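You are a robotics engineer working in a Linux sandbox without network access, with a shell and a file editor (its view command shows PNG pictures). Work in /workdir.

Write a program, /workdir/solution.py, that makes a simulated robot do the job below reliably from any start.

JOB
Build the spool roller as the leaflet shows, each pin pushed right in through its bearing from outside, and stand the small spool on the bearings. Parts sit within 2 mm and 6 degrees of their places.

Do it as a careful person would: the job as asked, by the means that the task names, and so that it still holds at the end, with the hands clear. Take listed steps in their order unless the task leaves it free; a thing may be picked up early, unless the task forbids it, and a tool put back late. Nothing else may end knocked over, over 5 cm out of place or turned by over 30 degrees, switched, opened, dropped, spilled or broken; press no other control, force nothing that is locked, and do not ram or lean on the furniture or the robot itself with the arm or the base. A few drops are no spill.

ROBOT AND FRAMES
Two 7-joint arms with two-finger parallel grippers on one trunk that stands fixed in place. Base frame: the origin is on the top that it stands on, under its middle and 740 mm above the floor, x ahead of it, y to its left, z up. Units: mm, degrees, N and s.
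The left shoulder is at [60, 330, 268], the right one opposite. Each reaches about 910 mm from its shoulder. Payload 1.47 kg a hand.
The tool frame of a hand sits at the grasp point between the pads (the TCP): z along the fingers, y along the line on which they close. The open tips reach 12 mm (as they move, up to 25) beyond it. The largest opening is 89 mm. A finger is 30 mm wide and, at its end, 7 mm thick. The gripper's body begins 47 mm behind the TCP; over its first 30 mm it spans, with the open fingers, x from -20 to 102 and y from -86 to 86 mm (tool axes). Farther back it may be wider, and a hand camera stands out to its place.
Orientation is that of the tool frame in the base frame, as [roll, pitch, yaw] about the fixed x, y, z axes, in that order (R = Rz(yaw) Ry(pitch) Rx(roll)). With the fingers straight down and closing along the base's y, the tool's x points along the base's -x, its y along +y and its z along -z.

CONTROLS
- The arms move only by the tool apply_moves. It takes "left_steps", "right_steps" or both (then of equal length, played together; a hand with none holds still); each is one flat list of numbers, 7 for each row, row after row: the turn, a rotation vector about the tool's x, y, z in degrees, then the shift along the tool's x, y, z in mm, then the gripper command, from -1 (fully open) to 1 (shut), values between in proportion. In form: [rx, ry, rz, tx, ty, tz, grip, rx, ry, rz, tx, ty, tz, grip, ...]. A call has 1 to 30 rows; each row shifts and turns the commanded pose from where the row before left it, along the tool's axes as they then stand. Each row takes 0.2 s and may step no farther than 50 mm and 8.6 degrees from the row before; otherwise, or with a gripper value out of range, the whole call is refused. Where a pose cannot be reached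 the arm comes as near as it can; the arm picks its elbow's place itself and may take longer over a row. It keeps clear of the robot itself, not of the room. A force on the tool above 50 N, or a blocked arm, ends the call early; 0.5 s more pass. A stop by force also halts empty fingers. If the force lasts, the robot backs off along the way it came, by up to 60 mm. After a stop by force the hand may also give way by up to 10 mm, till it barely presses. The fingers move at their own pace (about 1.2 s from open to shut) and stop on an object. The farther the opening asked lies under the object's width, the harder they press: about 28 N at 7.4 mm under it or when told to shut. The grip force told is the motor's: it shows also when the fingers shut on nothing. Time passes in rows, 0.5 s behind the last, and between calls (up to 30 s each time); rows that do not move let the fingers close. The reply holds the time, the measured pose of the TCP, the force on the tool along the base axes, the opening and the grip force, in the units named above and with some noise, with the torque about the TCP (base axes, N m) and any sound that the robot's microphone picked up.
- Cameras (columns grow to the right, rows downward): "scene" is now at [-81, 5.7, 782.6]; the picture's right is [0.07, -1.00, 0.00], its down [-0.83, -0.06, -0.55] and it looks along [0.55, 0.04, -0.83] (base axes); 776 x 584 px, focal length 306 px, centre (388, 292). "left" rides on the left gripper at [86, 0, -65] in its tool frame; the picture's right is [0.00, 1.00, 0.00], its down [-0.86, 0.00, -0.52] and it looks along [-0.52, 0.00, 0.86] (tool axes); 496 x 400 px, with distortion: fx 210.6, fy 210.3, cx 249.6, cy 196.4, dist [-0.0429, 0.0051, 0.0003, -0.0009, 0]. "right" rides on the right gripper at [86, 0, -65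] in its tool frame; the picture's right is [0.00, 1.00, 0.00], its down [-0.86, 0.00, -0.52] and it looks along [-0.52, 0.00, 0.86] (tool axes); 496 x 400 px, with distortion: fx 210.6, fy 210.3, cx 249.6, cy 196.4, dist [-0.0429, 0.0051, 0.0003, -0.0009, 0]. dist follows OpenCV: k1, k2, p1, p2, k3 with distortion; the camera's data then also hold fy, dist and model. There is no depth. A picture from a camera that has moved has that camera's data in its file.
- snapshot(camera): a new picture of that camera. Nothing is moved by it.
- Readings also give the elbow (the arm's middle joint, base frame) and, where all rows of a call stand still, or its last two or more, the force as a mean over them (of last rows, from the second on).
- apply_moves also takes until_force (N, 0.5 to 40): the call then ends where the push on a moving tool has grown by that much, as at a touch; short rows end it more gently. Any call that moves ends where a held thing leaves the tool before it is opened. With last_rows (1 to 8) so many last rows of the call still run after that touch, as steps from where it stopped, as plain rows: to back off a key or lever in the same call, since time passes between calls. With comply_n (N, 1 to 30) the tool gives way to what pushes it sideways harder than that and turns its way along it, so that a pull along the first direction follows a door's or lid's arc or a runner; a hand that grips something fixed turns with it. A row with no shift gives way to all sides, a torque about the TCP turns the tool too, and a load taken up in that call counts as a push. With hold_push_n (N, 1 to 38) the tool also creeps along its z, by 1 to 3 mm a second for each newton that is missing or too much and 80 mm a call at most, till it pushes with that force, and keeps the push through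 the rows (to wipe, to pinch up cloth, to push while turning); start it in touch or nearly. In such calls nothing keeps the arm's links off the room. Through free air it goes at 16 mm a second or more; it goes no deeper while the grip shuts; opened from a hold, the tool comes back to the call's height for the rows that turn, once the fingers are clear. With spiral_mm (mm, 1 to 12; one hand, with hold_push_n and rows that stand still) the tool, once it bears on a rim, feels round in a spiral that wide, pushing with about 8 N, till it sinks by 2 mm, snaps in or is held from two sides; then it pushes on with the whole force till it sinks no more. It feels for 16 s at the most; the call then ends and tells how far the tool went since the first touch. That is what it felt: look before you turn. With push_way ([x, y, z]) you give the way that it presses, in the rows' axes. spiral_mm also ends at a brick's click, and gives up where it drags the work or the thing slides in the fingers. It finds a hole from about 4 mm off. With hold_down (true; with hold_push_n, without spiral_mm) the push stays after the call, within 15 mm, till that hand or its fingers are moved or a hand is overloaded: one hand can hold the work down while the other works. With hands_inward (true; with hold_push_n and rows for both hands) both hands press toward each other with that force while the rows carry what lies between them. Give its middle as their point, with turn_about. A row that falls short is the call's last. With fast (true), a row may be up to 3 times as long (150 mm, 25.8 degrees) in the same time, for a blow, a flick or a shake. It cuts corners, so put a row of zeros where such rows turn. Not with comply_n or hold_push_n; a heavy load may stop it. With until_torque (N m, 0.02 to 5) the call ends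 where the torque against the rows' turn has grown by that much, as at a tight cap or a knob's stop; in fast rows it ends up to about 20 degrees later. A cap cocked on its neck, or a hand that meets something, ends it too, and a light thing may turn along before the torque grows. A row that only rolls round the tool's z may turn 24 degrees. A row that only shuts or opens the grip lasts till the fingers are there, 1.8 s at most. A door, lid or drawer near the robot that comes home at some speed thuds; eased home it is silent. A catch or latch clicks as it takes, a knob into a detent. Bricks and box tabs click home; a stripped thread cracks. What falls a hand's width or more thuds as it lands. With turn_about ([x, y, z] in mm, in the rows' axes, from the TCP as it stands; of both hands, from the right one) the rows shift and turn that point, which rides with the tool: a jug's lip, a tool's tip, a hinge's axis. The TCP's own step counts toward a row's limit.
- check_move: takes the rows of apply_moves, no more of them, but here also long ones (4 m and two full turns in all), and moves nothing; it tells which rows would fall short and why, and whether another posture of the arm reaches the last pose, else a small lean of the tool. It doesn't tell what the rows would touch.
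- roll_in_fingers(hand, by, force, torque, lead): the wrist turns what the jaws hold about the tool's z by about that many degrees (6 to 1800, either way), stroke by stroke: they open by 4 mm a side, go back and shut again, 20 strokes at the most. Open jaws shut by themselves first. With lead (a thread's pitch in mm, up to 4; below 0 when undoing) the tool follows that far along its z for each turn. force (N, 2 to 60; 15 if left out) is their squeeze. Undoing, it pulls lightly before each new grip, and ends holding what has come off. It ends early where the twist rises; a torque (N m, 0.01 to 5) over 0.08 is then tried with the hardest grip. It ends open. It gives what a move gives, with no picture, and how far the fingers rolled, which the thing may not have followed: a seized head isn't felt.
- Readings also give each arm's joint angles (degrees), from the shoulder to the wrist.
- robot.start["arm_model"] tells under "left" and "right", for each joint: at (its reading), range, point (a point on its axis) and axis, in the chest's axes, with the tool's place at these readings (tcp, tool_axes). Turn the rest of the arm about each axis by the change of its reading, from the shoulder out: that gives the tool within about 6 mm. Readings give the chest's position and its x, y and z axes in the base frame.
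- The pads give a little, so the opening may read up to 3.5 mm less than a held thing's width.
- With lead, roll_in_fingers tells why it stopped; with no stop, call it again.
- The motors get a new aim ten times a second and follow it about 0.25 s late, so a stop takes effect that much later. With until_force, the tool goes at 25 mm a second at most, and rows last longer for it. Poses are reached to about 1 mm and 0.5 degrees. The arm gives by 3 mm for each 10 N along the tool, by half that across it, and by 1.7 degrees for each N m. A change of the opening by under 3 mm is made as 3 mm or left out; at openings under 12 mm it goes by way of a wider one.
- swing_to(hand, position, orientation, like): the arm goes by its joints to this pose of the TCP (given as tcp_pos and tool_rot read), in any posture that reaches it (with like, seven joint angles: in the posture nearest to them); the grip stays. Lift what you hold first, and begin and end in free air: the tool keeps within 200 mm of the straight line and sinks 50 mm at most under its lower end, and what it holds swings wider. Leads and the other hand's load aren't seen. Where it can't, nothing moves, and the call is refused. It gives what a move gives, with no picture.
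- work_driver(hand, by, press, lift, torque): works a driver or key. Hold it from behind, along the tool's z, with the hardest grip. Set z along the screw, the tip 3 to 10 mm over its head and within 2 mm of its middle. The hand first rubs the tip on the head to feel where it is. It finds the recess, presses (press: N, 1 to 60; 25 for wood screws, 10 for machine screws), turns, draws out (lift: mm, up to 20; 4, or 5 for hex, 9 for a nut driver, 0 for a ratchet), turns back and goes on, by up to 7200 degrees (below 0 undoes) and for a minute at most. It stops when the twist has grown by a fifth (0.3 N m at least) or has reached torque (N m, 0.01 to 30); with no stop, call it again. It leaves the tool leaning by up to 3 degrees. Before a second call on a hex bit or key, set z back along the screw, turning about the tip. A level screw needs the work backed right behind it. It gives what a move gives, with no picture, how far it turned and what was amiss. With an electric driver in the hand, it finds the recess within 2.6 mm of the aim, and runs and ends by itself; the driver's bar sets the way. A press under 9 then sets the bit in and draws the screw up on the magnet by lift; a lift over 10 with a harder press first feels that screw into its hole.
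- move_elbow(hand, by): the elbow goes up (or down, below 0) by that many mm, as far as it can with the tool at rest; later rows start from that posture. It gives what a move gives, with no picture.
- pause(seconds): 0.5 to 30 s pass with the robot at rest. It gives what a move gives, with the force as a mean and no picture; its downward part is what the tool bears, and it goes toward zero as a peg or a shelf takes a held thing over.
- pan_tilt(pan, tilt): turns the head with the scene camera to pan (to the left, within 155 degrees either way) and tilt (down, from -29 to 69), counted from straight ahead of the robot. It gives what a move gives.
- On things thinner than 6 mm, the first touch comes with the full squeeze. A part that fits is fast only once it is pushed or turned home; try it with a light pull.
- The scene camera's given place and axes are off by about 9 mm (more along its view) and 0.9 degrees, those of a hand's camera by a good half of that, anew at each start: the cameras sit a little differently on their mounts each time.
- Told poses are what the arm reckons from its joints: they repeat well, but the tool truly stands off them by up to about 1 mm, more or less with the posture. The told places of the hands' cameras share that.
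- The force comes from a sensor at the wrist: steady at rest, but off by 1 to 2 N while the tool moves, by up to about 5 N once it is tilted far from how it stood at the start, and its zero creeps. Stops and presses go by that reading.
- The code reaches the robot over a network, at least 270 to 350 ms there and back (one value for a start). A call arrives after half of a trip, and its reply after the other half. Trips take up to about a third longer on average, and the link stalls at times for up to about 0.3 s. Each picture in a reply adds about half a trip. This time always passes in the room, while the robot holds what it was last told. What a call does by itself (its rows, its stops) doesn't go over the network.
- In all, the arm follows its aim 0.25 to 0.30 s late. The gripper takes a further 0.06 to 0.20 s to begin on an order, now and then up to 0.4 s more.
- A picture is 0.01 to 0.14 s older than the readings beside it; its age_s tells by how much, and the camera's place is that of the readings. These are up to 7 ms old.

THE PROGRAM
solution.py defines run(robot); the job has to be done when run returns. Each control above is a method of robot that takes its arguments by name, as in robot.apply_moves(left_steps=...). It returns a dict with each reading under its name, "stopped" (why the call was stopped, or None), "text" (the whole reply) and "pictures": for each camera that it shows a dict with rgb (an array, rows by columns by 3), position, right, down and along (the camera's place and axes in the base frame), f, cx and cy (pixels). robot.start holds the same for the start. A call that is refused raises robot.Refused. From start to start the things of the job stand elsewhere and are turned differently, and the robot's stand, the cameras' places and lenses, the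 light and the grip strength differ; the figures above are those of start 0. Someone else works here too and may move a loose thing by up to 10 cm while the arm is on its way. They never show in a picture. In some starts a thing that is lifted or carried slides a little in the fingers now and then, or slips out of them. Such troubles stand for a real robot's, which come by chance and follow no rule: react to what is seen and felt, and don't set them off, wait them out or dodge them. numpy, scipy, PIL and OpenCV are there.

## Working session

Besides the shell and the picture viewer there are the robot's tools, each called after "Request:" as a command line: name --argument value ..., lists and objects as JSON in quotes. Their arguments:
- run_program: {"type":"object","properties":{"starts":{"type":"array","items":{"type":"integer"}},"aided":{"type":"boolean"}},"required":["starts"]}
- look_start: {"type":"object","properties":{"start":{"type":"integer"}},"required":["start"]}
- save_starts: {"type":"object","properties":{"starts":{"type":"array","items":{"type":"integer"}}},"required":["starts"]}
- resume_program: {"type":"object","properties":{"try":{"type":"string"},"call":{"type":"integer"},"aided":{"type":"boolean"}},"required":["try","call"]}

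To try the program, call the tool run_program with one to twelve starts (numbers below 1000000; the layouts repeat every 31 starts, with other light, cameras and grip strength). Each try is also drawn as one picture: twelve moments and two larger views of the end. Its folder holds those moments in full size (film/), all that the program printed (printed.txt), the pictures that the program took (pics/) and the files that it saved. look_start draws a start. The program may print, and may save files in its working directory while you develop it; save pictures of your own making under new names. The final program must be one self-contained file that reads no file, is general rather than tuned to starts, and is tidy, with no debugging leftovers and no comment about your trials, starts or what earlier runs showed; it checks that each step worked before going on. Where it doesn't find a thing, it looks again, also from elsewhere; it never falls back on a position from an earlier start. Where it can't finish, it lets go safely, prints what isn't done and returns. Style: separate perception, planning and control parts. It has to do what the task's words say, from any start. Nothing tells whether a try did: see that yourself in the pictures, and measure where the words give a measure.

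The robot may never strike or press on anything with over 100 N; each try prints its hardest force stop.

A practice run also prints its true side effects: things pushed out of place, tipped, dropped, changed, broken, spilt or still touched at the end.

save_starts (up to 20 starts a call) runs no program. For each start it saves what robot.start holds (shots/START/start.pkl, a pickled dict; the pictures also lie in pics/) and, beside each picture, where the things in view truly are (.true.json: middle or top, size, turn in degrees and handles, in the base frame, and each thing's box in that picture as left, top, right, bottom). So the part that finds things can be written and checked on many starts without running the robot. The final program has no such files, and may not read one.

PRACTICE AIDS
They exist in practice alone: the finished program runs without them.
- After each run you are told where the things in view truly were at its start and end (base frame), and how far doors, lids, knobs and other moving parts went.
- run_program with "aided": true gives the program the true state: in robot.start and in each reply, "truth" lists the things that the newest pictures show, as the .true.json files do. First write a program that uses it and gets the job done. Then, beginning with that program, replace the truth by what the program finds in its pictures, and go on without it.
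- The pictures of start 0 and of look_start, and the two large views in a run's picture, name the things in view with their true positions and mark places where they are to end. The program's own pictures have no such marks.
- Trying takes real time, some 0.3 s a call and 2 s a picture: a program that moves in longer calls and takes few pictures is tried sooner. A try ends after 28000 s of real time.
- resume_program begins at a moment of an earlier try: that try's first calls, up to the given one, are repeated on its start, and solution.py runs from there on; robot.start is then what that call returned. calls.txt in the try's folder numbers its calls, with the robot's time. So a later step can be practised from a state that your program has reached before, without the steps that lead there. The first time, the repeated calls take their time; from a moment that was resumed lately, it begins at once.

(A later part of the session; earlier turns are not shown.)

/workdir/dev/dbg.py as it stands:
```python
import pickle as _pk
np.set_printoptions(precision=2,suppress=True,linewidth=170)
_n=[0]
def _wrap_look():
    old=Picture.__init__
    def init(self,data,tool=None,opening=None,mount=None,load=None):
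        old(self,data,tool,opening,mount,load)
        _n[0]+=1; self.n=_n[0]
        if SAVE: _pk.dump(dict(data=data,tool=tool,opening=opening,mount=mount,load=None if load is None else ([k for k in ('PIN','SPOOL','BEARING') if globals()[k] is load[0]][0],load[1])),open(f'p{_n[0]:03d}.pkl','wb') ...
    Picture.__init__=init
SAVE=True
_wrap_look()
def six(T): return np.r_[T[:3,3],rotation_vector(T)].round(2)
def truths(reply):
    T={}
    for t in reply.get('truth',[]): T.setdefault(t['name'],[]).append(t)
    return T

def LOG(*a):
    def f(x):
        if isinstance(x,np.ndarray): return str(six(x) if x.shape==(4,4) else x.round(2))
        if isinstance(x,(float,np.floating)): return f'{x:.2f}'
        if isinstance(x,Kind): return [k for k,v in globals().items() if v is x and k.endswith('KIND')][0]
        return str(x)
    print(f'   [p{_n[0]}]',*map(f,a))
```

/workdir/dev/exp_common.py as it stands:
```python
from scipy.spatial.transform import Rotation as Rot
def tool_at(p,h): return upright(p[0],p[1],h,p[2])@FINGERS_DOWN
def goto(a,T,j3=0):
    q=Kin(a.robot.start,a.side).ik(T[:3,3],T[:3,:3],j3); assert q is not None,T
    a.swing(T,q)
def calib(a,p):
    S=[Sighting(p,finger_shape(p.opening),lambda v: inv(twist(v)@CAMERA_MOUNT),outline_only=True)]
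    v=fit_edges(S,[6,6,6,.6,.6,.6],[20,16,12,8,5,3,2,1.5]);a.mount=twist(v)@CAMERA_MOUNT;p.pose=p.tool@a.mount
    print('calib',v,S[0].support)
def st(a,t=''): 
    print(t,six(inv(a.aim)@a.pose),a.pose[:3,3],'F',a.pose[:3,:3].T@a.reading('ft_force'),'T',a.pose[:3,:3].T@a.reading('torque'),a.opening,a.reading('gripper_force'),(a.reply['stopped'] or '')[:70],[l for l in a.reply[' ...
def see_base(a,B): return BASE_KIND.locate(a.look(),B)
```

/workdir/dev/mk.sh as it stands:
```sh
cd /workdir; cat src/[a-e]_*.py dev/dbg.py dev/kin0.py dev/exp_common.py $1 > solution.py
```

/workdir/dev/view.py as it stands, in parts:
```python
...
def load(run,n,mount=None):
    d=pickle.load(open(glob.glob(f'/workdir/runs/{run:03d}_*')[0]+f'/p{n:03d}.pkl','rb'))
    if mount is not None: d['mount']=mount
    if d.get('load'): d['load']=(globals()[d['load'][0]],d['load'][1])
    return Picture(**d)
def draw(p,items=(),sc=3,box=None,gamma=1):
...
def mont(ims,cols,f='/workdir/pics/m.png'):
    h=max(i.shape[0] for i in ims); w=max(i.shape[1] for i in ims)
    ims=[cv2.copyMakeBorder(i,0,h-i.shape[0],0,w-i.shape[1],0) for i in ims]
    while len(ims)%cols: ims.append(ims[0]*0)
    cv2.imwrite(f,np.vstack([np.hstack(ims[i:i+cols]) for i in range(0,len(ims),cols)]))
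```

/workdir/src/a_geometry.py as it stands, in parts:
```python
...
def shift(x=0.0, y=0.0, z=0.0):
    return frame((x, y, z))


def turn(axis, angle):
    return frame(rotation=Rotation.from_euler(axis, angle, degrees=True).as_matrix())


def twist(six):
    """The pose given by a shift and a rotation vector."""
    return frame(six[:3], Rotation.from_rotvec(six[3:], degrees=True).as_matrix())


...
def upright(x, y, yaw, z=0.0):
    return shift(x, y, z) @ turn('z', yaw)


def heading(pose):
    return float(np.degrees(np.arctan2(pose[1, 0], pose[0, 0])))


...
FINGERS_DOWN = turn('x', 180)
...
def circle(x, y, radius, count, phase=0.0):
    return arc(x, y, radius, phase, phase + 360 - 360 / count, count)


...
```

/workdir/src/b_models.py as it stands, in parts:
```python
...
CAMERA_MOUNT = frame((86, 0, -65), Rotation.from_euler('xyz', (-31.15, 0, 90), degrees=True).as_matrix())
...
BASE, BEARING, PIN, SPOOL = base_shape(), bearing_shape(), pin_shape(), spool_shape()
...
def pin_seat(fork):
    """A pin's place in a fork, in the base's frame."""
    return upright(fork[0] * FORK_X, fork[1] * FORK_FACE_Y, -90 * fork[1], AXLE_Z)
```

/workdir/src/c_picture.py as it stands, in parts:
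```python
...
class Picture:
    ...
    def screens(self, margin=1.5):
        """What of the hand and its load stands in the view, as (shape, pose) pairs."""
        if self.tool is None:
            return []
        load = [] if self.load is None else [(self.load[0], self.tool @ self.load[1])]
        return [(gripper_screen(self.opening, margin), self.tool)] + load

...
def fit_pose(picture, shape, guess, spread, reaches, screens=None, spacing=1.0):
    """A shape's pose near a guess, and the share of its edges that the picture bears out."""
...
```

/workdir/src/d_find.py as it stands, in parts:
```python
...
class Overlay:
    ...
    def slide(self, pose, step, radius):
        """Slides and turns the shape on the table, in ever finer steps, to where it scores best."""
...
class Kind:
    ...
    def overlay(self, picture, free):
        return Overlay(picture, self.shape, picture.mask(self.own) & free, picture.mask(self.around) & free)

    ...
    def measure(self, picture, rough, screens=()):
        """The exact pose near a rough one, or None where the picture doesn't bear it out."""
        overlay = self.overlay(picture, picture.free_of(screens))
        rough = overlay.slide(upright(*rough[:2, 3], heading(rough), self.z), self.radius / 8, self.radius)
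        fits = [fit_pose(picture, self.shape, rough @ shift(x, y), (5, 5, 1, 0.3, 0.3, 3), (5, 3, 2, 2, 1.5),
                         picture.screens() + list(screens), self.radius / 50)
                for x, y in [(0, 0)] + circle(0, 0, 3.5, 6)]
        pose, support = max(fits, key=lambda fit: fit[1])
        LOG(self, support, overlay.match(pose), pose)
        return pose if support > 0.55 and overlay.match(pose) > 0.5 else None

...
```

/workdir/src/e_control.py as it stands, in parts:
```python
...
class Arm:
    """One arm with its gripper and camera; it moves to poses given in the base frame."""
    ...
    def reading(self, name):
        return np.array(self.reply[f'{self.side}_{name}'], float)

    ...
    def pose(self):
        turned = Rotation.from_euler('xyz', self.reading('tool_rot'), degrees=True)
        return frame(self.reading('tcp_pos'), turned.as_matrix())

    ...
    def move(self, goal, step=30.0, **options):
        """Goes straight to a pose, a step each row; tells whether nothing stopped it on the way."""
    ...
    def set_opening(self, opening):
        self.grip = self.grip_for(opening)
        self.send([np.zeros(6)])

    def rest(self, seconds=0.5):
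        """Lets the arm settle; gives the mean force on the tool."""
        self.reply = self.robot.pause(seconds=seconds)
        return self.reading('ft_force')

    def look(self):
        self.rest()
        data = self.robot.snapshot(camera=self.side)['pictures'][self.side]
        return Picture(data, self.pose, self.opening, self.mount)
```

```bash
cd /workdir && cat > /tmp/v.py <<'E'
exec(open('/workdir/dev/view.py').read())
ims=[]
for n in (1,2,3):
    p=load(18,n); ims.append(draw(p,(),sc=3,box=(100,60,400,300),gamma=.8))
mont(ims,2)
E
python3 /tmp/v.py; cat dev/e1.py dev/e3.py dev/e4.py dev/e7.py
```

```text
def run(robot):
    T=truths(robot.start);L=Arm(robot,'left');R=Arm(robot,'right')
    goto(L,tool_at([450,250,350],0))
    b=T['roller base'][0];B=upright(*b['centre'][:2],b['yaw'])
    goto(R,tool_at([*b['centre'][:2],110],b['yaw']-90))
    calib(R,R.look()); B=see_base(R,B)
    for k,fork in enumerate(FORKS):
        t=T['skate bearing'][k];K=upright(*t['centre'][:2],t['yaw'],21)
        R.set_opening(22)
        goto(R,tool_at([*K[:2,3],100],t['yaw']))
        R.move(tool_at([*K[:2,3],68],t['yaw']))
        p=R.look();K2,s=fit_pose(p,BEARING,K,[1,1,.5,0,0,1],[3,2,1.5],spacing=.7);print('bearing',p.n,six(K2),s)
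        G=tool_at([*K[:2,3],32-8+23.5],t['yaw'])
        R.move(G,step=5,until_force=5);st(R,'down');R.set_opening(0);st(R,'grip');R.rest();st(R)
        R.move(shift(z=55)@G,step=12);st(R,'up')
        S=B@bearing_seat(fork)
        goto(R,tool_at([*S[:2,3],100],heading(B)))
        R.move(tool_at([*S[:2,3],33.8+14+23.5+6],heading(B)),step=8)
        B=see_base(R,B);S=B@bearing_seat(fork);st(R,'over')
        R.move(tool_at([*S[:2,3],B[2,3]+33.8+23.5-3],heading(B)),step=4,until_force=3);st(R,'in');R.rest();st(R)
        R.move(R.aim@shift(z=-1.5));R.look()
        R.set_opening(13);st(R,'open');R.move(shift(z=40)@R.aim);R.look()
def run(robot):
    R=Arm(robot,'right');R.mount=twist(np.array([6.39,-4.65,-0.15,0.21,-0.12,0.43]))@CAMERA_MOUNT
    B=upright(513,-58.3,69.25)
    for P,fork,sg in ((upright(494,-399,2,11.5)@shift(-5),(-1,1),1),(upright(478,-231,182,11.5)@shift(-5),(-1,-1),-1)):
        R.set_opening(30);R.move(shift(z=100-R.pose[2,3])@R.aim)
        H=shift(-17,0,19.4)@(np.eye(4) if sg>0 else turn('z',180))@FINGERS_DOWN
        goto(R,shift(z=70)@P@H);R.move(shift(z=22)@P@H)
        p=R.look();P,s=fit_pose(p,PIN,P,[3,3,.3,0,0,3],[6,4,3,2,1.5],spacing=.7);print('pin',p.n,six(P),s)
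        R.move(P@H,step=5,until_force=5);st(R,'down');R.set_opening(0);st(R,'grip')
        R.move(shift(z=70)@R.aim,step=12)
        S=B@pin_seat(fork)
        goto(R,shift(z=60)@S@shift(-30)@H)
        R.move(S@shift(-30)@H,step=10)
        p=R.look();B,s=fit_pose(p,BASE,B,[5,5,1,.3,.3,3],[8,5,3,2,1.5],spacing=1.5);print('base',p.n,six(B),s)
        Q,s=fit_pose(p,PIN,p.tool@inv(H),[2,.5,2,0,5,1],[5,3,2,1.5],screens=p.screens(.3),spacing=.7);print('held',six(H@inv(p.tool)@Q),s)
        S=B@pin_seat(fork)
        for d in (-25,-22,-19,-16,-13,-10,-8,-6,-4,-2,0,2,4):
            R.move(S@shift(d)@H,step=3,until_force=25);R.rest();st(R,d)
        B=see_base(R,B)
        R.set_opening(25);R.move(shift(z=40)@R.aim);B=see_base(R,B)
def run(robot):
    R=Arm(robot,'right');R.mount=twist(np.array([6.39,-4.65,-0.15,0.21,-0.12,0.43]))@CAMERA_MOUNT
    B=upright(520.2,-55.3,73.8)
    p=R.look()
    B=BASE_KIND.locate(p,B)
    fork=(-1,1)
    P,s=fit_pose(p,PIN,B@pin_seat(fork)@shift(-12),[3,.5,.5,0,2,1],[6,4,3,2,1.5],screens=p.screens()+[(BASE,B)],spacing=.7);print('pin',six(inv(B@pin_seat(fork))@P),s)
    out=-(inv(B@pin_seat(fork))@P)[0,3]
    outer=33+out+14; inner=9
    R.set_opening(outer-inner+8)
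    def at(y,z): return B@shift(fork[0]*40,fork[1]*y,z)@FINGERS_DOWN
    goto(R,at((outer+inner)/2,90));B=see_base(R,B)
    R.move(at((outer+inner)/2,47.5),step=6,until_force=4);st(R,'down')
    R.look()
    for w in (53,50,47,44,41,38,35,0):
        R.grip=R.grip_for(w)
        R.move(at(inner+max(w,38)/2,47.5));R.rest();st(R,w);print(R.reply['text'][-200:] if w==0 else '')
    R.look()
    R.set_opening(44);R.move(shift(z=40)@R.aim);B=see_base(R,B)
    p=R.look()
    P,s=fit_pose(p,PIN,B@pin_seat(fork),[3,.5,.5,0,2,1],[6,4,3,2,1.5],screens=p.screens()+[(BASE,B)],spacing=.7);print('pin',six(inv(B@pin_seat(fork))@P),s)
def run(robot):
    T=truths(robot.start);L=Arm(robot,'left');R=Arm(robot,'right')
    goto(L,tool_at([380,450,350],20))
    b=T['roller base'][0];B=upright(*b['centre'][:2],b['yaw'])
    goto(R,tool_at([*b['centre'][:2],110],b['yaw']-90))
    calib(R,R.look()); B=see_base(R,B)
    P=upright(494,-399,2,11.5)@shift(-5);fork=(-1,1)
    R.set_opening(30)
    H=shift(-17,0,19.4)@FINGERS_DOWN
    goto(R,shift(z=70)@P@H);R.move(shift(z=22)@P@H)
    p=R.look();P,s=fit_pose(p,PIN,P,[3,3,.3,0,0,3],[6,4,3,2,1.5],spacing=.7);print('pin',p.n,six(P),s)
    R.move(P@H,step=5,until_force=5);R.set_opening(0)
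    R.move(shift(z=70)@R.aim,step=12)
    S=B@pin_seat(fork)
    goto(R,shift(z=60)@S@shift(-30)@H)
    R.move(S@shift(-30)@H,step=10)
    for d in (-20,-14,-11,-8,-5,-2,1):
        p=R.look();B=BASE_KIND.locate(p,B);S=B@pin_seat(fork)
        Q,s=fit_pose(p,PIN,p.tool@inv(H),[2,.5,2,0,5,1],[5,3,2,1.5],screens=p.screens(.3)+[(BASE,B)],spacing=.7)
        print('pin in seat',six(inv(S)@Q),round(s,2),'nominal',six(inv(S)@p.tool@inv(H)))
        e=R.aim[:3,3]-R.pose[:3,3]
        R.move(shift(*e)@S@shift(d)@H,step=3);R.rest();st(R,d)
    p=R.look();B=BASE_KIND.locate(p,B);S=B@pin_seat(fork);print('nominal',six(inv(S)@p.tool@inv(H)))
    R.set_opening(25);R.move(shift(z=40)@R.aim);R.look()
```

View /workdir/pics/m.png

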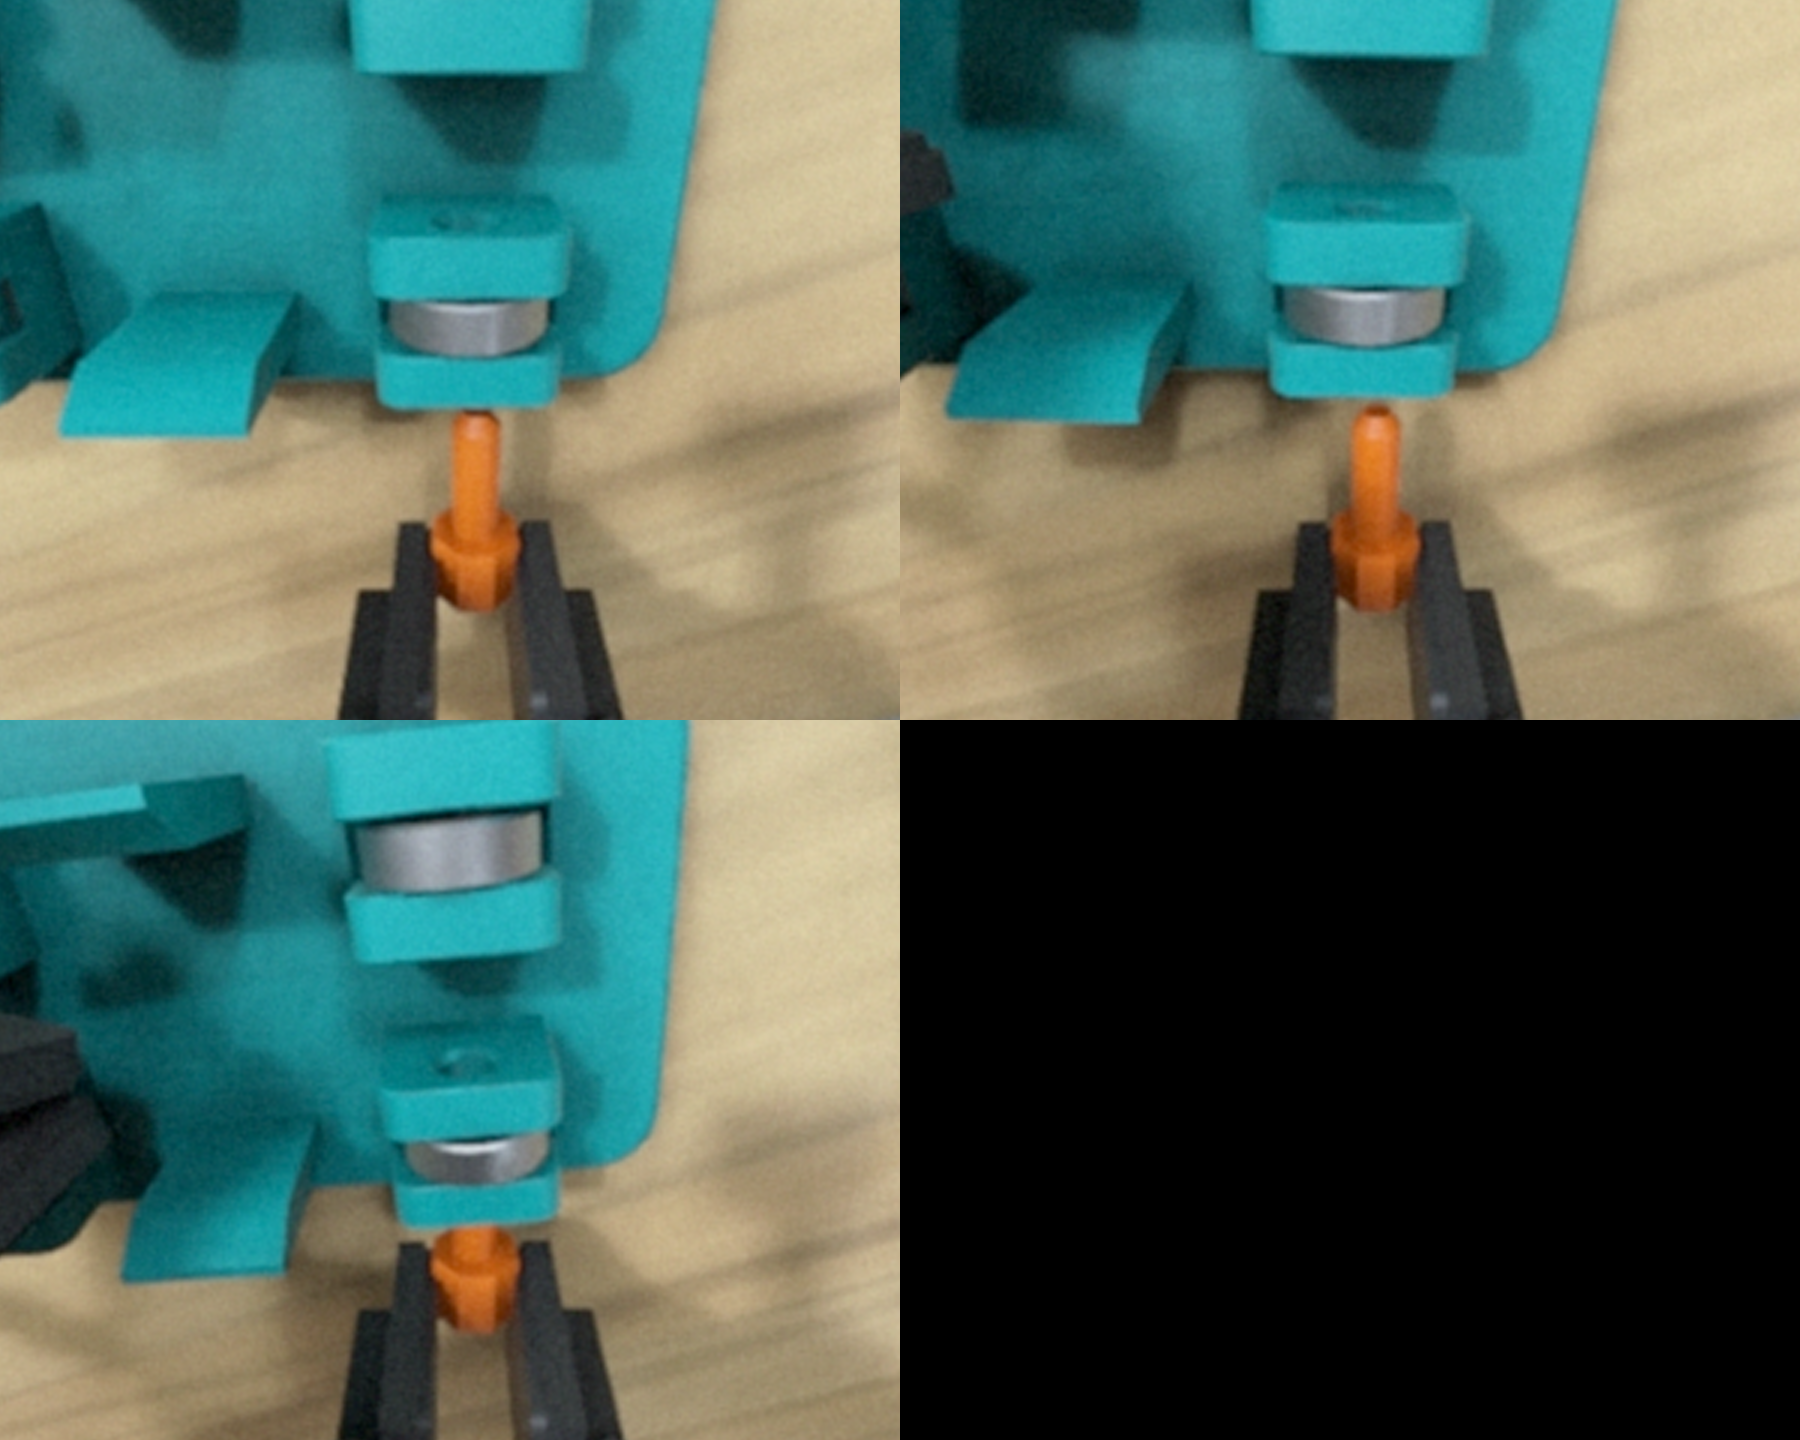

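View /workdir/runs/018_start21/film.png

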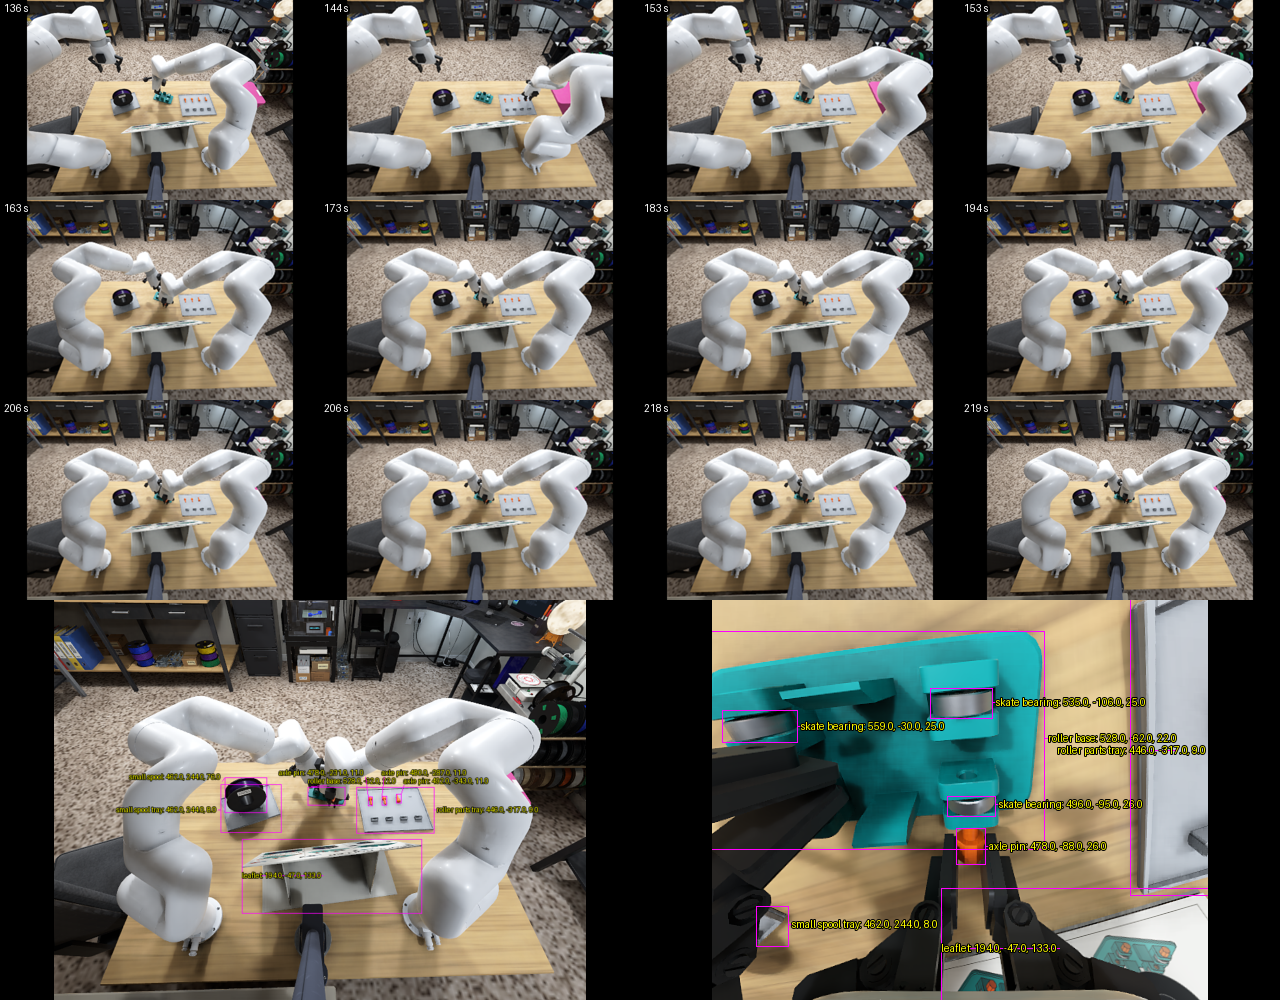

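```bash
cd /workdir && ls runs/011_start21 runs/013_start21 runs/016_start21; cat > /tmp/v.py <<'E'
exec(open('/workdir/dev/view.py').read())
ims=[]
for r,n in ((11,3),(11,4),(11,5),(13,3),(13,4),(13,5)):
    try: p=load(r,n)
    except Exception as e: print(e); continue
    ims.append(draw(p,(),sc=2,box=(60,60,440,340),gamma=.8))
mont(ims,3)
E
python3 /tmp/v.py
```

```text
runs/011_start21:
calls.txt
film
film.png
p001.pkl
p002.pkl
p003.pkl
p004.pkl
p005.pkl
p006.pkl
pics
printed.txt
solution.py

runs/013_start21:
calls.txt
film
film.png
p001.pkl
p002.pkl
p003.pkl
p004.pkl
p005.pkl
p006.pkl
pics
printed.txt
solution.py

runs/016_start21:
calls.txt
film
film.png
printed.txt
solution.py
```

View /workdir/pics/m.png

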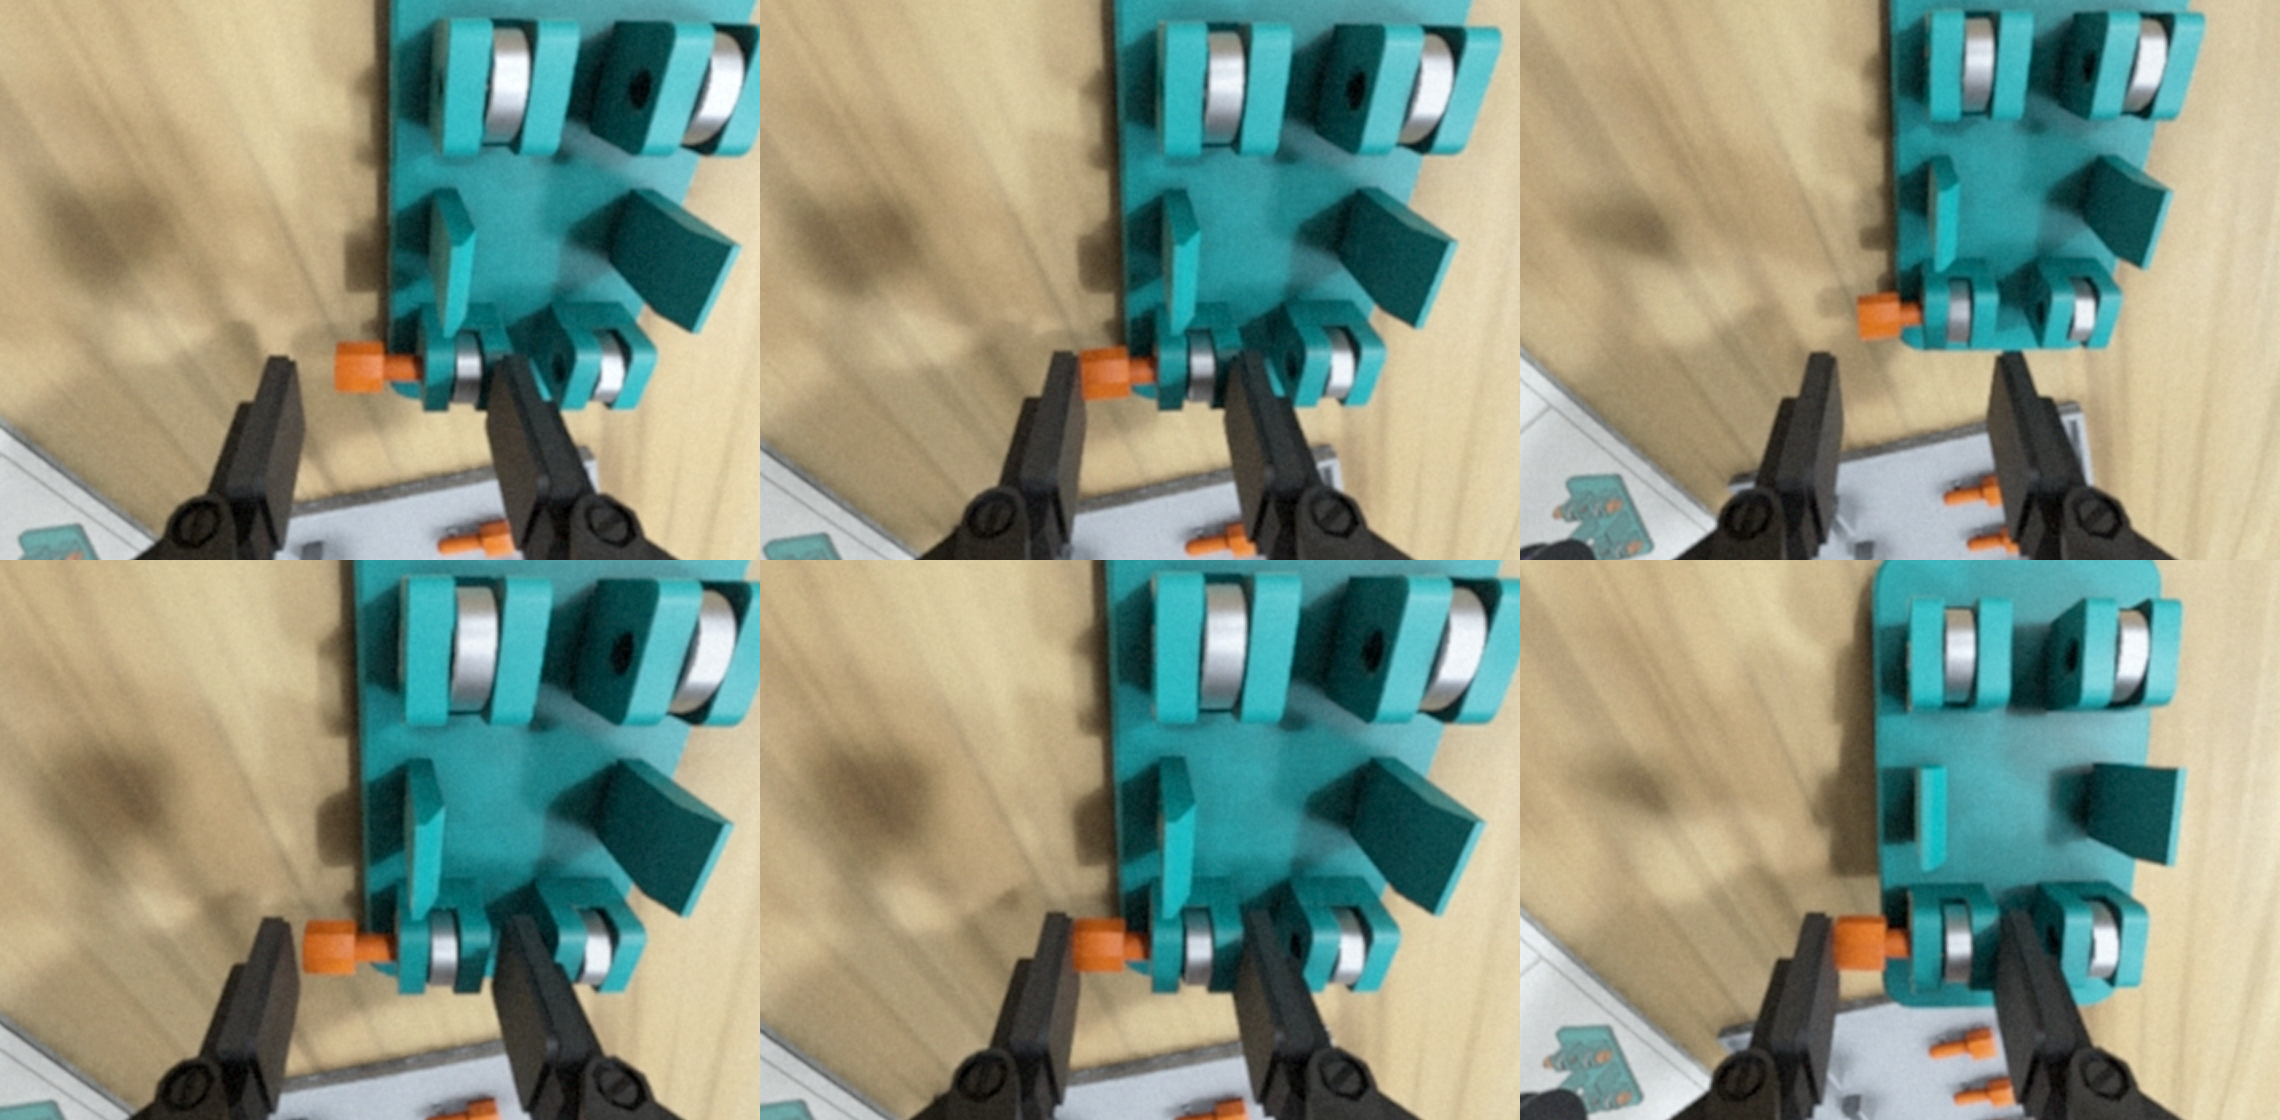

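```bash
cd /workdir && cat dev/e5.py; cat > dev/e9.py <<'E'
def run(robot):
    R=Arm(robot,'right');R.mount=twist(np.array([6.39,-4.65,-0.15,0.21,-0.12,0.43]))@CAMERA_MOUNT
    L=Arm(robot,'left')
    B=upright(513,-58.3,69.25);fork=(-1,1)
    P=upright(494,-399,2,11.5)@shift(-5)
    R.set_opening(30);R.move(shift(z=100-R.pose[2,3])@R.aim)
    H=shift(-17,0,19.4)@turn('z',180)@FINGERS_DOWN
    P=upright(478,-231,182,11.5)@shift(-5)
    goto(R,shift(z=70)@P@H);R.move(shift(z=22)@P@H)
    p=R.look();P,s=fit_pose(p,PIN,P,[3,3,.3,0,0,3],[6,4,3,2,1.5],spacing=.7);print('pin',p.n,six(P),s)
    R.move(P@H,step=5,until_force=5);st(R,'down');R.set_opening(0);st(R,'grip')
    R.move(shift(z=90)@R.aim,step=12)
    S=B@pin_seat(fork)
    goto(R,shift(z=70)@S@shift(-30)@H)
    R.move(S@shift(-30)@H,step=10)
    B=see_base(R,B);S=B@pin_seat(fork)
    L.set_opening(0)
    def at(y,z): return B@shift(-40,y,z)@turn('z',-90)@FINGERS_DOWN
    goto(L,at(-70,110));L.move(at(-53,60),step=10);L.move(at(-53,38),step=6,until_force=4);st(L,'Ldown')
    L.move(at(-49,38),step=2);st(L,'Lin')
    B=see_base(R,B)
E
sh dev/mk.sh dev/e9.py
```

```text
def run(robot):
    R=Arm(robot,'right');R.mount=twist(np.array([6.39,-4.65,-0.15,0.21,-0.12,0.43]))@CAMERA_MOUNT
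    L=Arm(robot,'left')
    B=BASE_KIND.locate(R.look(),upright(526,-61,73.8))
    R.set_opening(0);L.set_opening(0)
    R.move(shift(z=30)@R.aim);R,L=L,R
    def at(sy,y,z):  # finger edge at y, camera outward, leaning outward
        return B@shift(-40,sy*y,z)@turn('z',sy*90)@turn('y',15)@FINGERS_DOWN@shift(15,0,-18)
    goto(L,at(-1,40,90));goto(R,at(1,66,90))
    L.move(at(-1,40,28),step=8,until_force=4);st(L,'Ldown')
    L.move(at(-1,33.5,28),step=3);st(L,'L')
    R.move(at(1,64,26),step=8,until_force=4);st(R,'Rdown')
    R.look()
    for y in (61,59,57,55,53,51,49,47,45,43,41,39,37):
        ok=R.move(at(1,y,26),step=2);f=R.rest();L.reply=R.reply
        r=(inv(B)@R.pose@shift(-15,0,18))[1,3];l=(inv(B)@L.pose@shift(-15,0,18))[1,3]
        print(y,'gap',round(r-l-80,1),'FR',B[:3,:3].T@f,'FL',B[:3,:3].T@L.reading('ft_force'),R.reply['text'].count('sound'),ok)
        if norm(f)>42: break
    R.look()
    R.move(at(1,64,26));R.move(at(1,64,70));R.look()
```

Request:
resume_program --try "008_start21" --call 94 --aided true

```text
start 21: the program crashed; ended at 158 s after 13 calls; force stops 0; side effects: sr pin3 is still touched; picture: runs/019_start21/film.png
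truly, at the start (base frame, mm): roller base middle [513.0, -58.0, 22.0], turned 69.0 degrees; skate bearing middle [399.0, -402.0, 21.0], turned 92.0 degrees; axle pin middle [494.0, -399.0, 11.0], turned 92.0 degrees; skate bearing middle [397.0, -346.0, 21.0], turned 92.0 degrees; axle pin middle [492.0, -343.0, 11.0], turned 92.0 degrees; skate bearing middle [395.0, -290.0, 21.0], turned 92.0 degrees; axle pin middle [480.0, -287.0, 11.0], turned 92.0 degrees; skate bearing middle [393.0, -234.0, 21.0], turned 92.0 degrees; axle pin middle [478.0, -231.0, 11.0], turned 92.0 degrees; small spool middle [462.0, 244.0, 76.0], turned 111.0 degrees; leaflet middle [194.0, -47.0, 133.0], turned 96.0 degrees; roller parts tray middle [446.0, -317.0, 9.0], turned 92.0 degrees; small spool tray middle [462.0, 244.0, 8.0], turned 111.0 degrees
truly, at the end (base frame, mm): roller base middle [513.0, -58.0, 22.0], turned 69.0 degrees; skate bearing middle [519.0, -103.0, 25.0], turned 69.0 degrees; axle pin middle [494.0, -399.0, 11.0], turned 92.0 degrees; skate bearing middle [480.0, -88.0, 25.0], turned 69.0 degrees; axle pin middle [492.0, -343.0, 11.0], turned 92.0 degrees; skate bearing middle [547.0, -29.0, 25.0], turned 69.0 degrees; axle pin middle [480.0, -287.0, 11.0], turned 92.0 degrees; skate bearing middle [508.0, -14.0, 25.0], turned 69.0 degrees; axle pin middle [445.0, -76.0, 26.0], turned -111.0 degrees; small spool middle [462.0, 244.0, 76.0], turned 111.0 degrees; leaflet middle [194.0, -47.0, 133.0], turned 96.0 degrees; roller parts tray middle [446.0, -317.0, 9.0], turned 92.0 degrees; small spool tray middle [462.0, 244.0, 8.0], turned 111.0 degrees
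pin 1 [ 482.8  -230.89   11.44   -0.     -0.   -177.89] 0.8360655737704918
down [ 1.01  0.07 -0.56  0.   -0.    0.21] [ 500.8 -230.3   31.4] F [-0.21  0.19  0.  ] T [0.01 0.05 0.01] 29.6 0.1  []
grip [ 0.91  0.17 -0.56  0.   -0.    0.21] [ 500.7 -230.4   31.4] F [ 0.1  0.1 -0.1] T [-0.    0.01  0.02] 14.8 27.9  []
   [p2] BASE_KIND 0.47 0.88 [502.23 -58.23   0.3    0.12  -0.07  55.72]
   [p2] BASE_KIND 0.43 0.86 [500.47 -58.71   1.21   0.16  -0.07  55.71]
Traceback (most recent call last):
  File "solution.py", line 750, in run
    B=see_base(R,B);S=B@pin_seat(fork)
                      ~^~~~~~~~~~~~~~~
ValueError: matmul: Input operand 0 does not have enough dimensions (has 0, gufunc core with signature (n?,k),(k,m?)->(n?,m?) requires 1)
```

```bash
cd /workdir && cat > /tmp/v.py <<'E'
exec(open('/workdir/dev/view.py').read())
p=load(19,2);B=upright(513,-57.8,69.25)
mont([draw(p,(),sc=2),draw(p,[(BASE,B)],sc=2,box=(0,0,496,400))],2)
print(fit_pose(p,BASE,B,(5,5,1,.3,.3,3),(5,3,2,2,1.5),spacing=1.5))
E
python3 /tmp/v.py; tail -5 runs/019_start21/calls.txt
```

```text
(array([[  0.35,  -0.94,  -0.  , 513.49],
       [  0.94,   0.35,  -0.  , -57.95],
       [  0.01,  -0.  ,   1.  ,   0.88],
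       [  0.  ,   0.  ,   0.  ,   1.  ]]), np.float64(0.8421052631578947))
103 149.9 s apply_moves
104 153.6 s swing_to
105 155.9 s apply_moves
106 157.3 s pause
107 157.6 s snapshot
```

View /workdir/pics/m.png

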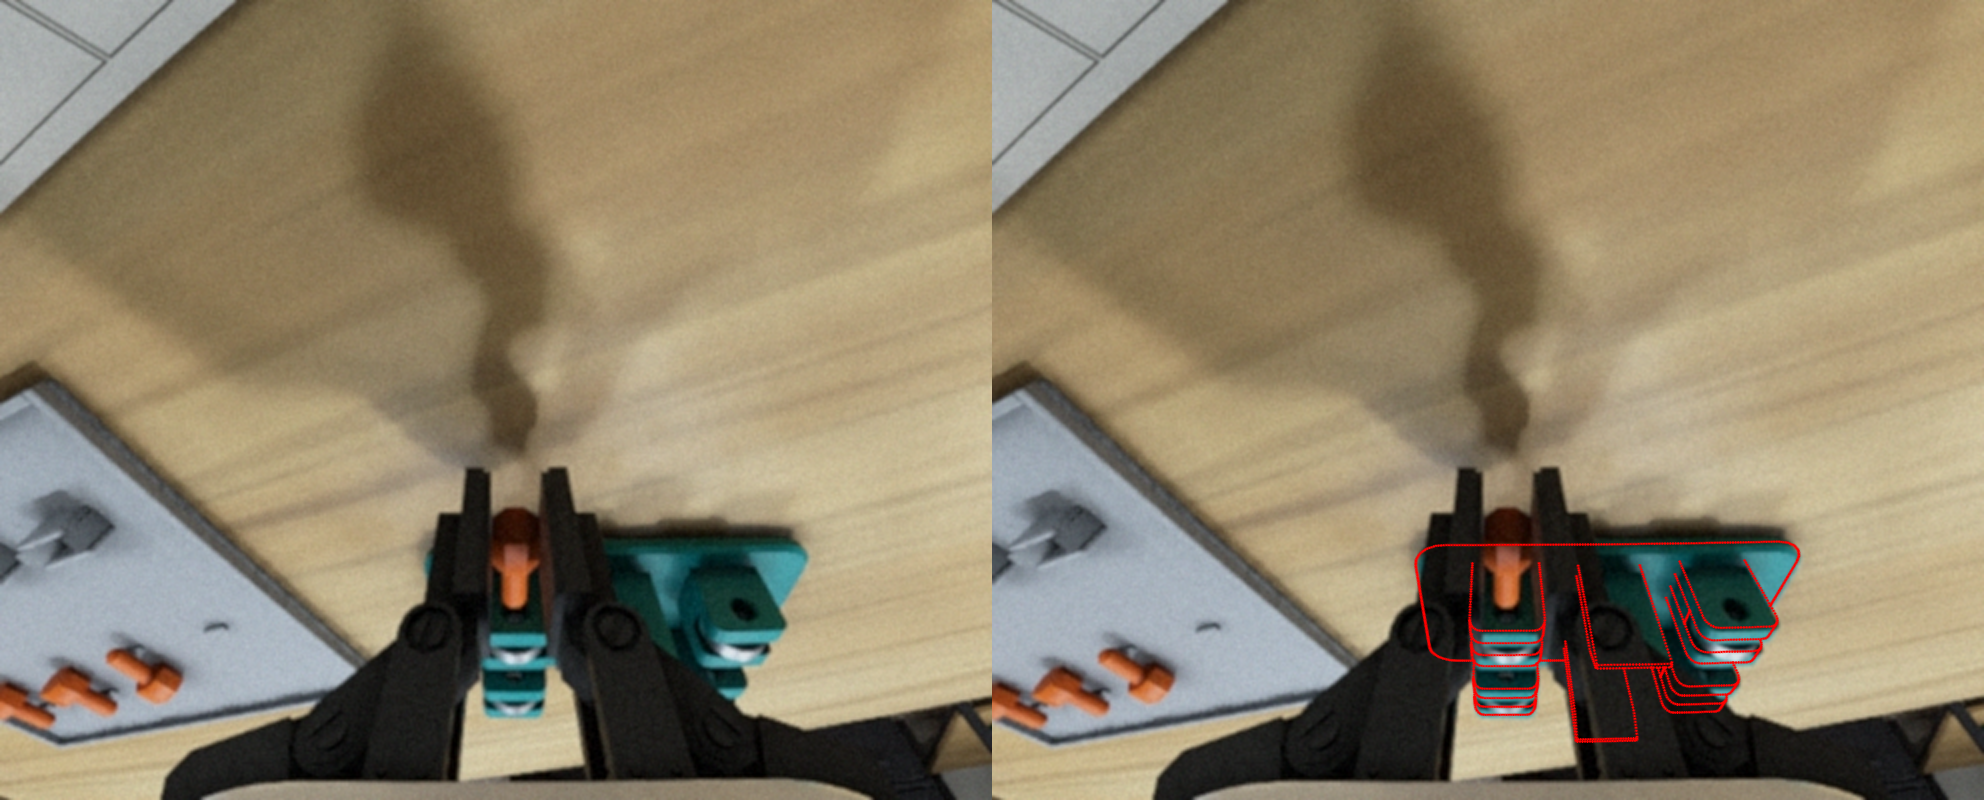

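```bash
cd /workdir && python3 - <<'E'
s=open('src/d_find.py').read()
s=s.replace("""        rough = overlay.slide(upright(*rough[:2, 3], heading(rough), self.z), self.radius / 8, self.radius)
        fits = [fit_pose(picture, self.shape, rough @ shift(x, y), (5, 5, 1, 0.3, 0.3, 3), (5, 3, 2, 2, 1.5),
                         picture.screens() + list(screens), self.radius / 50)
                for x, y in [(0, 0)] + circle(0, 0, 3.5, 6)]
""","""        rough = upright(*rough[:2, 3], heading(rough), self.z)
        slid = overlay.slide(rough, self.radius / 8, self.radius)
        fits = [fit_pose(picture, self.shape, seed, (5, 5, 1, 0.3, 0.3, 3), (5, 3, 2, 2, 1.5),
                         picture.screens() + list(screens), self.radius / 50)
                for seed in [rough, slid] + [slid @ shift(x, y) for x, y in circle(0, 0, 3.5, 6)]]
""")
open('src/d_find.py','w').write(s)
E
cat > dev/e9.py <<'E'
def run(robot):
    R=Arm(robot,'right');R.mount=twist(np.array([6.39,-4.65,-0.15,0.21,-0.12,0.43]))@CAMERA_MOUNT;R.grip=1
    L=Arm(robot,'left')
    B=upright(513,-57.8,69.25);fork=(-1,1)
    H=shift(-17,0,19.4)@turn('z',180)@FINGERS_DOWN
    L.set_opening(0)
    def at(y,z): return B@shift(-40,y,z)@turn('z',-90)@turn('y',8)@FINGERS_DOWN@shift(15,0,-24.7)
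    def at(y,z): return B@shift(-40,y,z)@turn('z',-90)@turn('y',0)@FINGERS_DOWN@shift(15,0,-24.7)
    goto(L,at(-55,90));L.move(at(-38,40),step=10);L.move(at(-38,13),step=6,until_force=4);st(L,'Ldown')
    L.move(at(-34,13),step=2);st(L,'Lin')
    B=see_base(R,B);S=B@pin_seat(fork);f0=R.rest(1);L.reply=R.reply;l0=L.reading('ft_force');Lp=L.pose
    def log(t):
        f=R.rest(.8)-f0;L.reply=R.reply
        print(t,six(inv(S)@R.pose@inv(H)),'F',S[:3,:3].T@f,'T',S[:3,:3].T@R.reading('torque'),'L',S[:3,:3].T@(L.pose-Lp)[:3,3],S[:3,:3].T@(L.reading('ft_force')-l0),R.reply['stopped']);return norm(f)
    def depth():
        b=see_base(R,B)
        if b is not None: print('   pin in seat',six(inv(b@pin_seat(fork))@R.pose@inv(H)))
    log('start')
    e=R.aim[:3,3]-R.pose[:3,3]
    for k,d in enumerate((-26,-23,-20,-17,-15,-13,-11,-9,-7,-5,-3,-1,1,3,5,8,11,14,17,20)):
        R.move(shift(*e)@S@shift(d)@H,step=3)
        f=log(d)
        if k%3==2 and d>-15: depth()
        if f>15: break
    depth()
E
sh dev/mk.sh dev/e9.py
```

```text
(no output)
```

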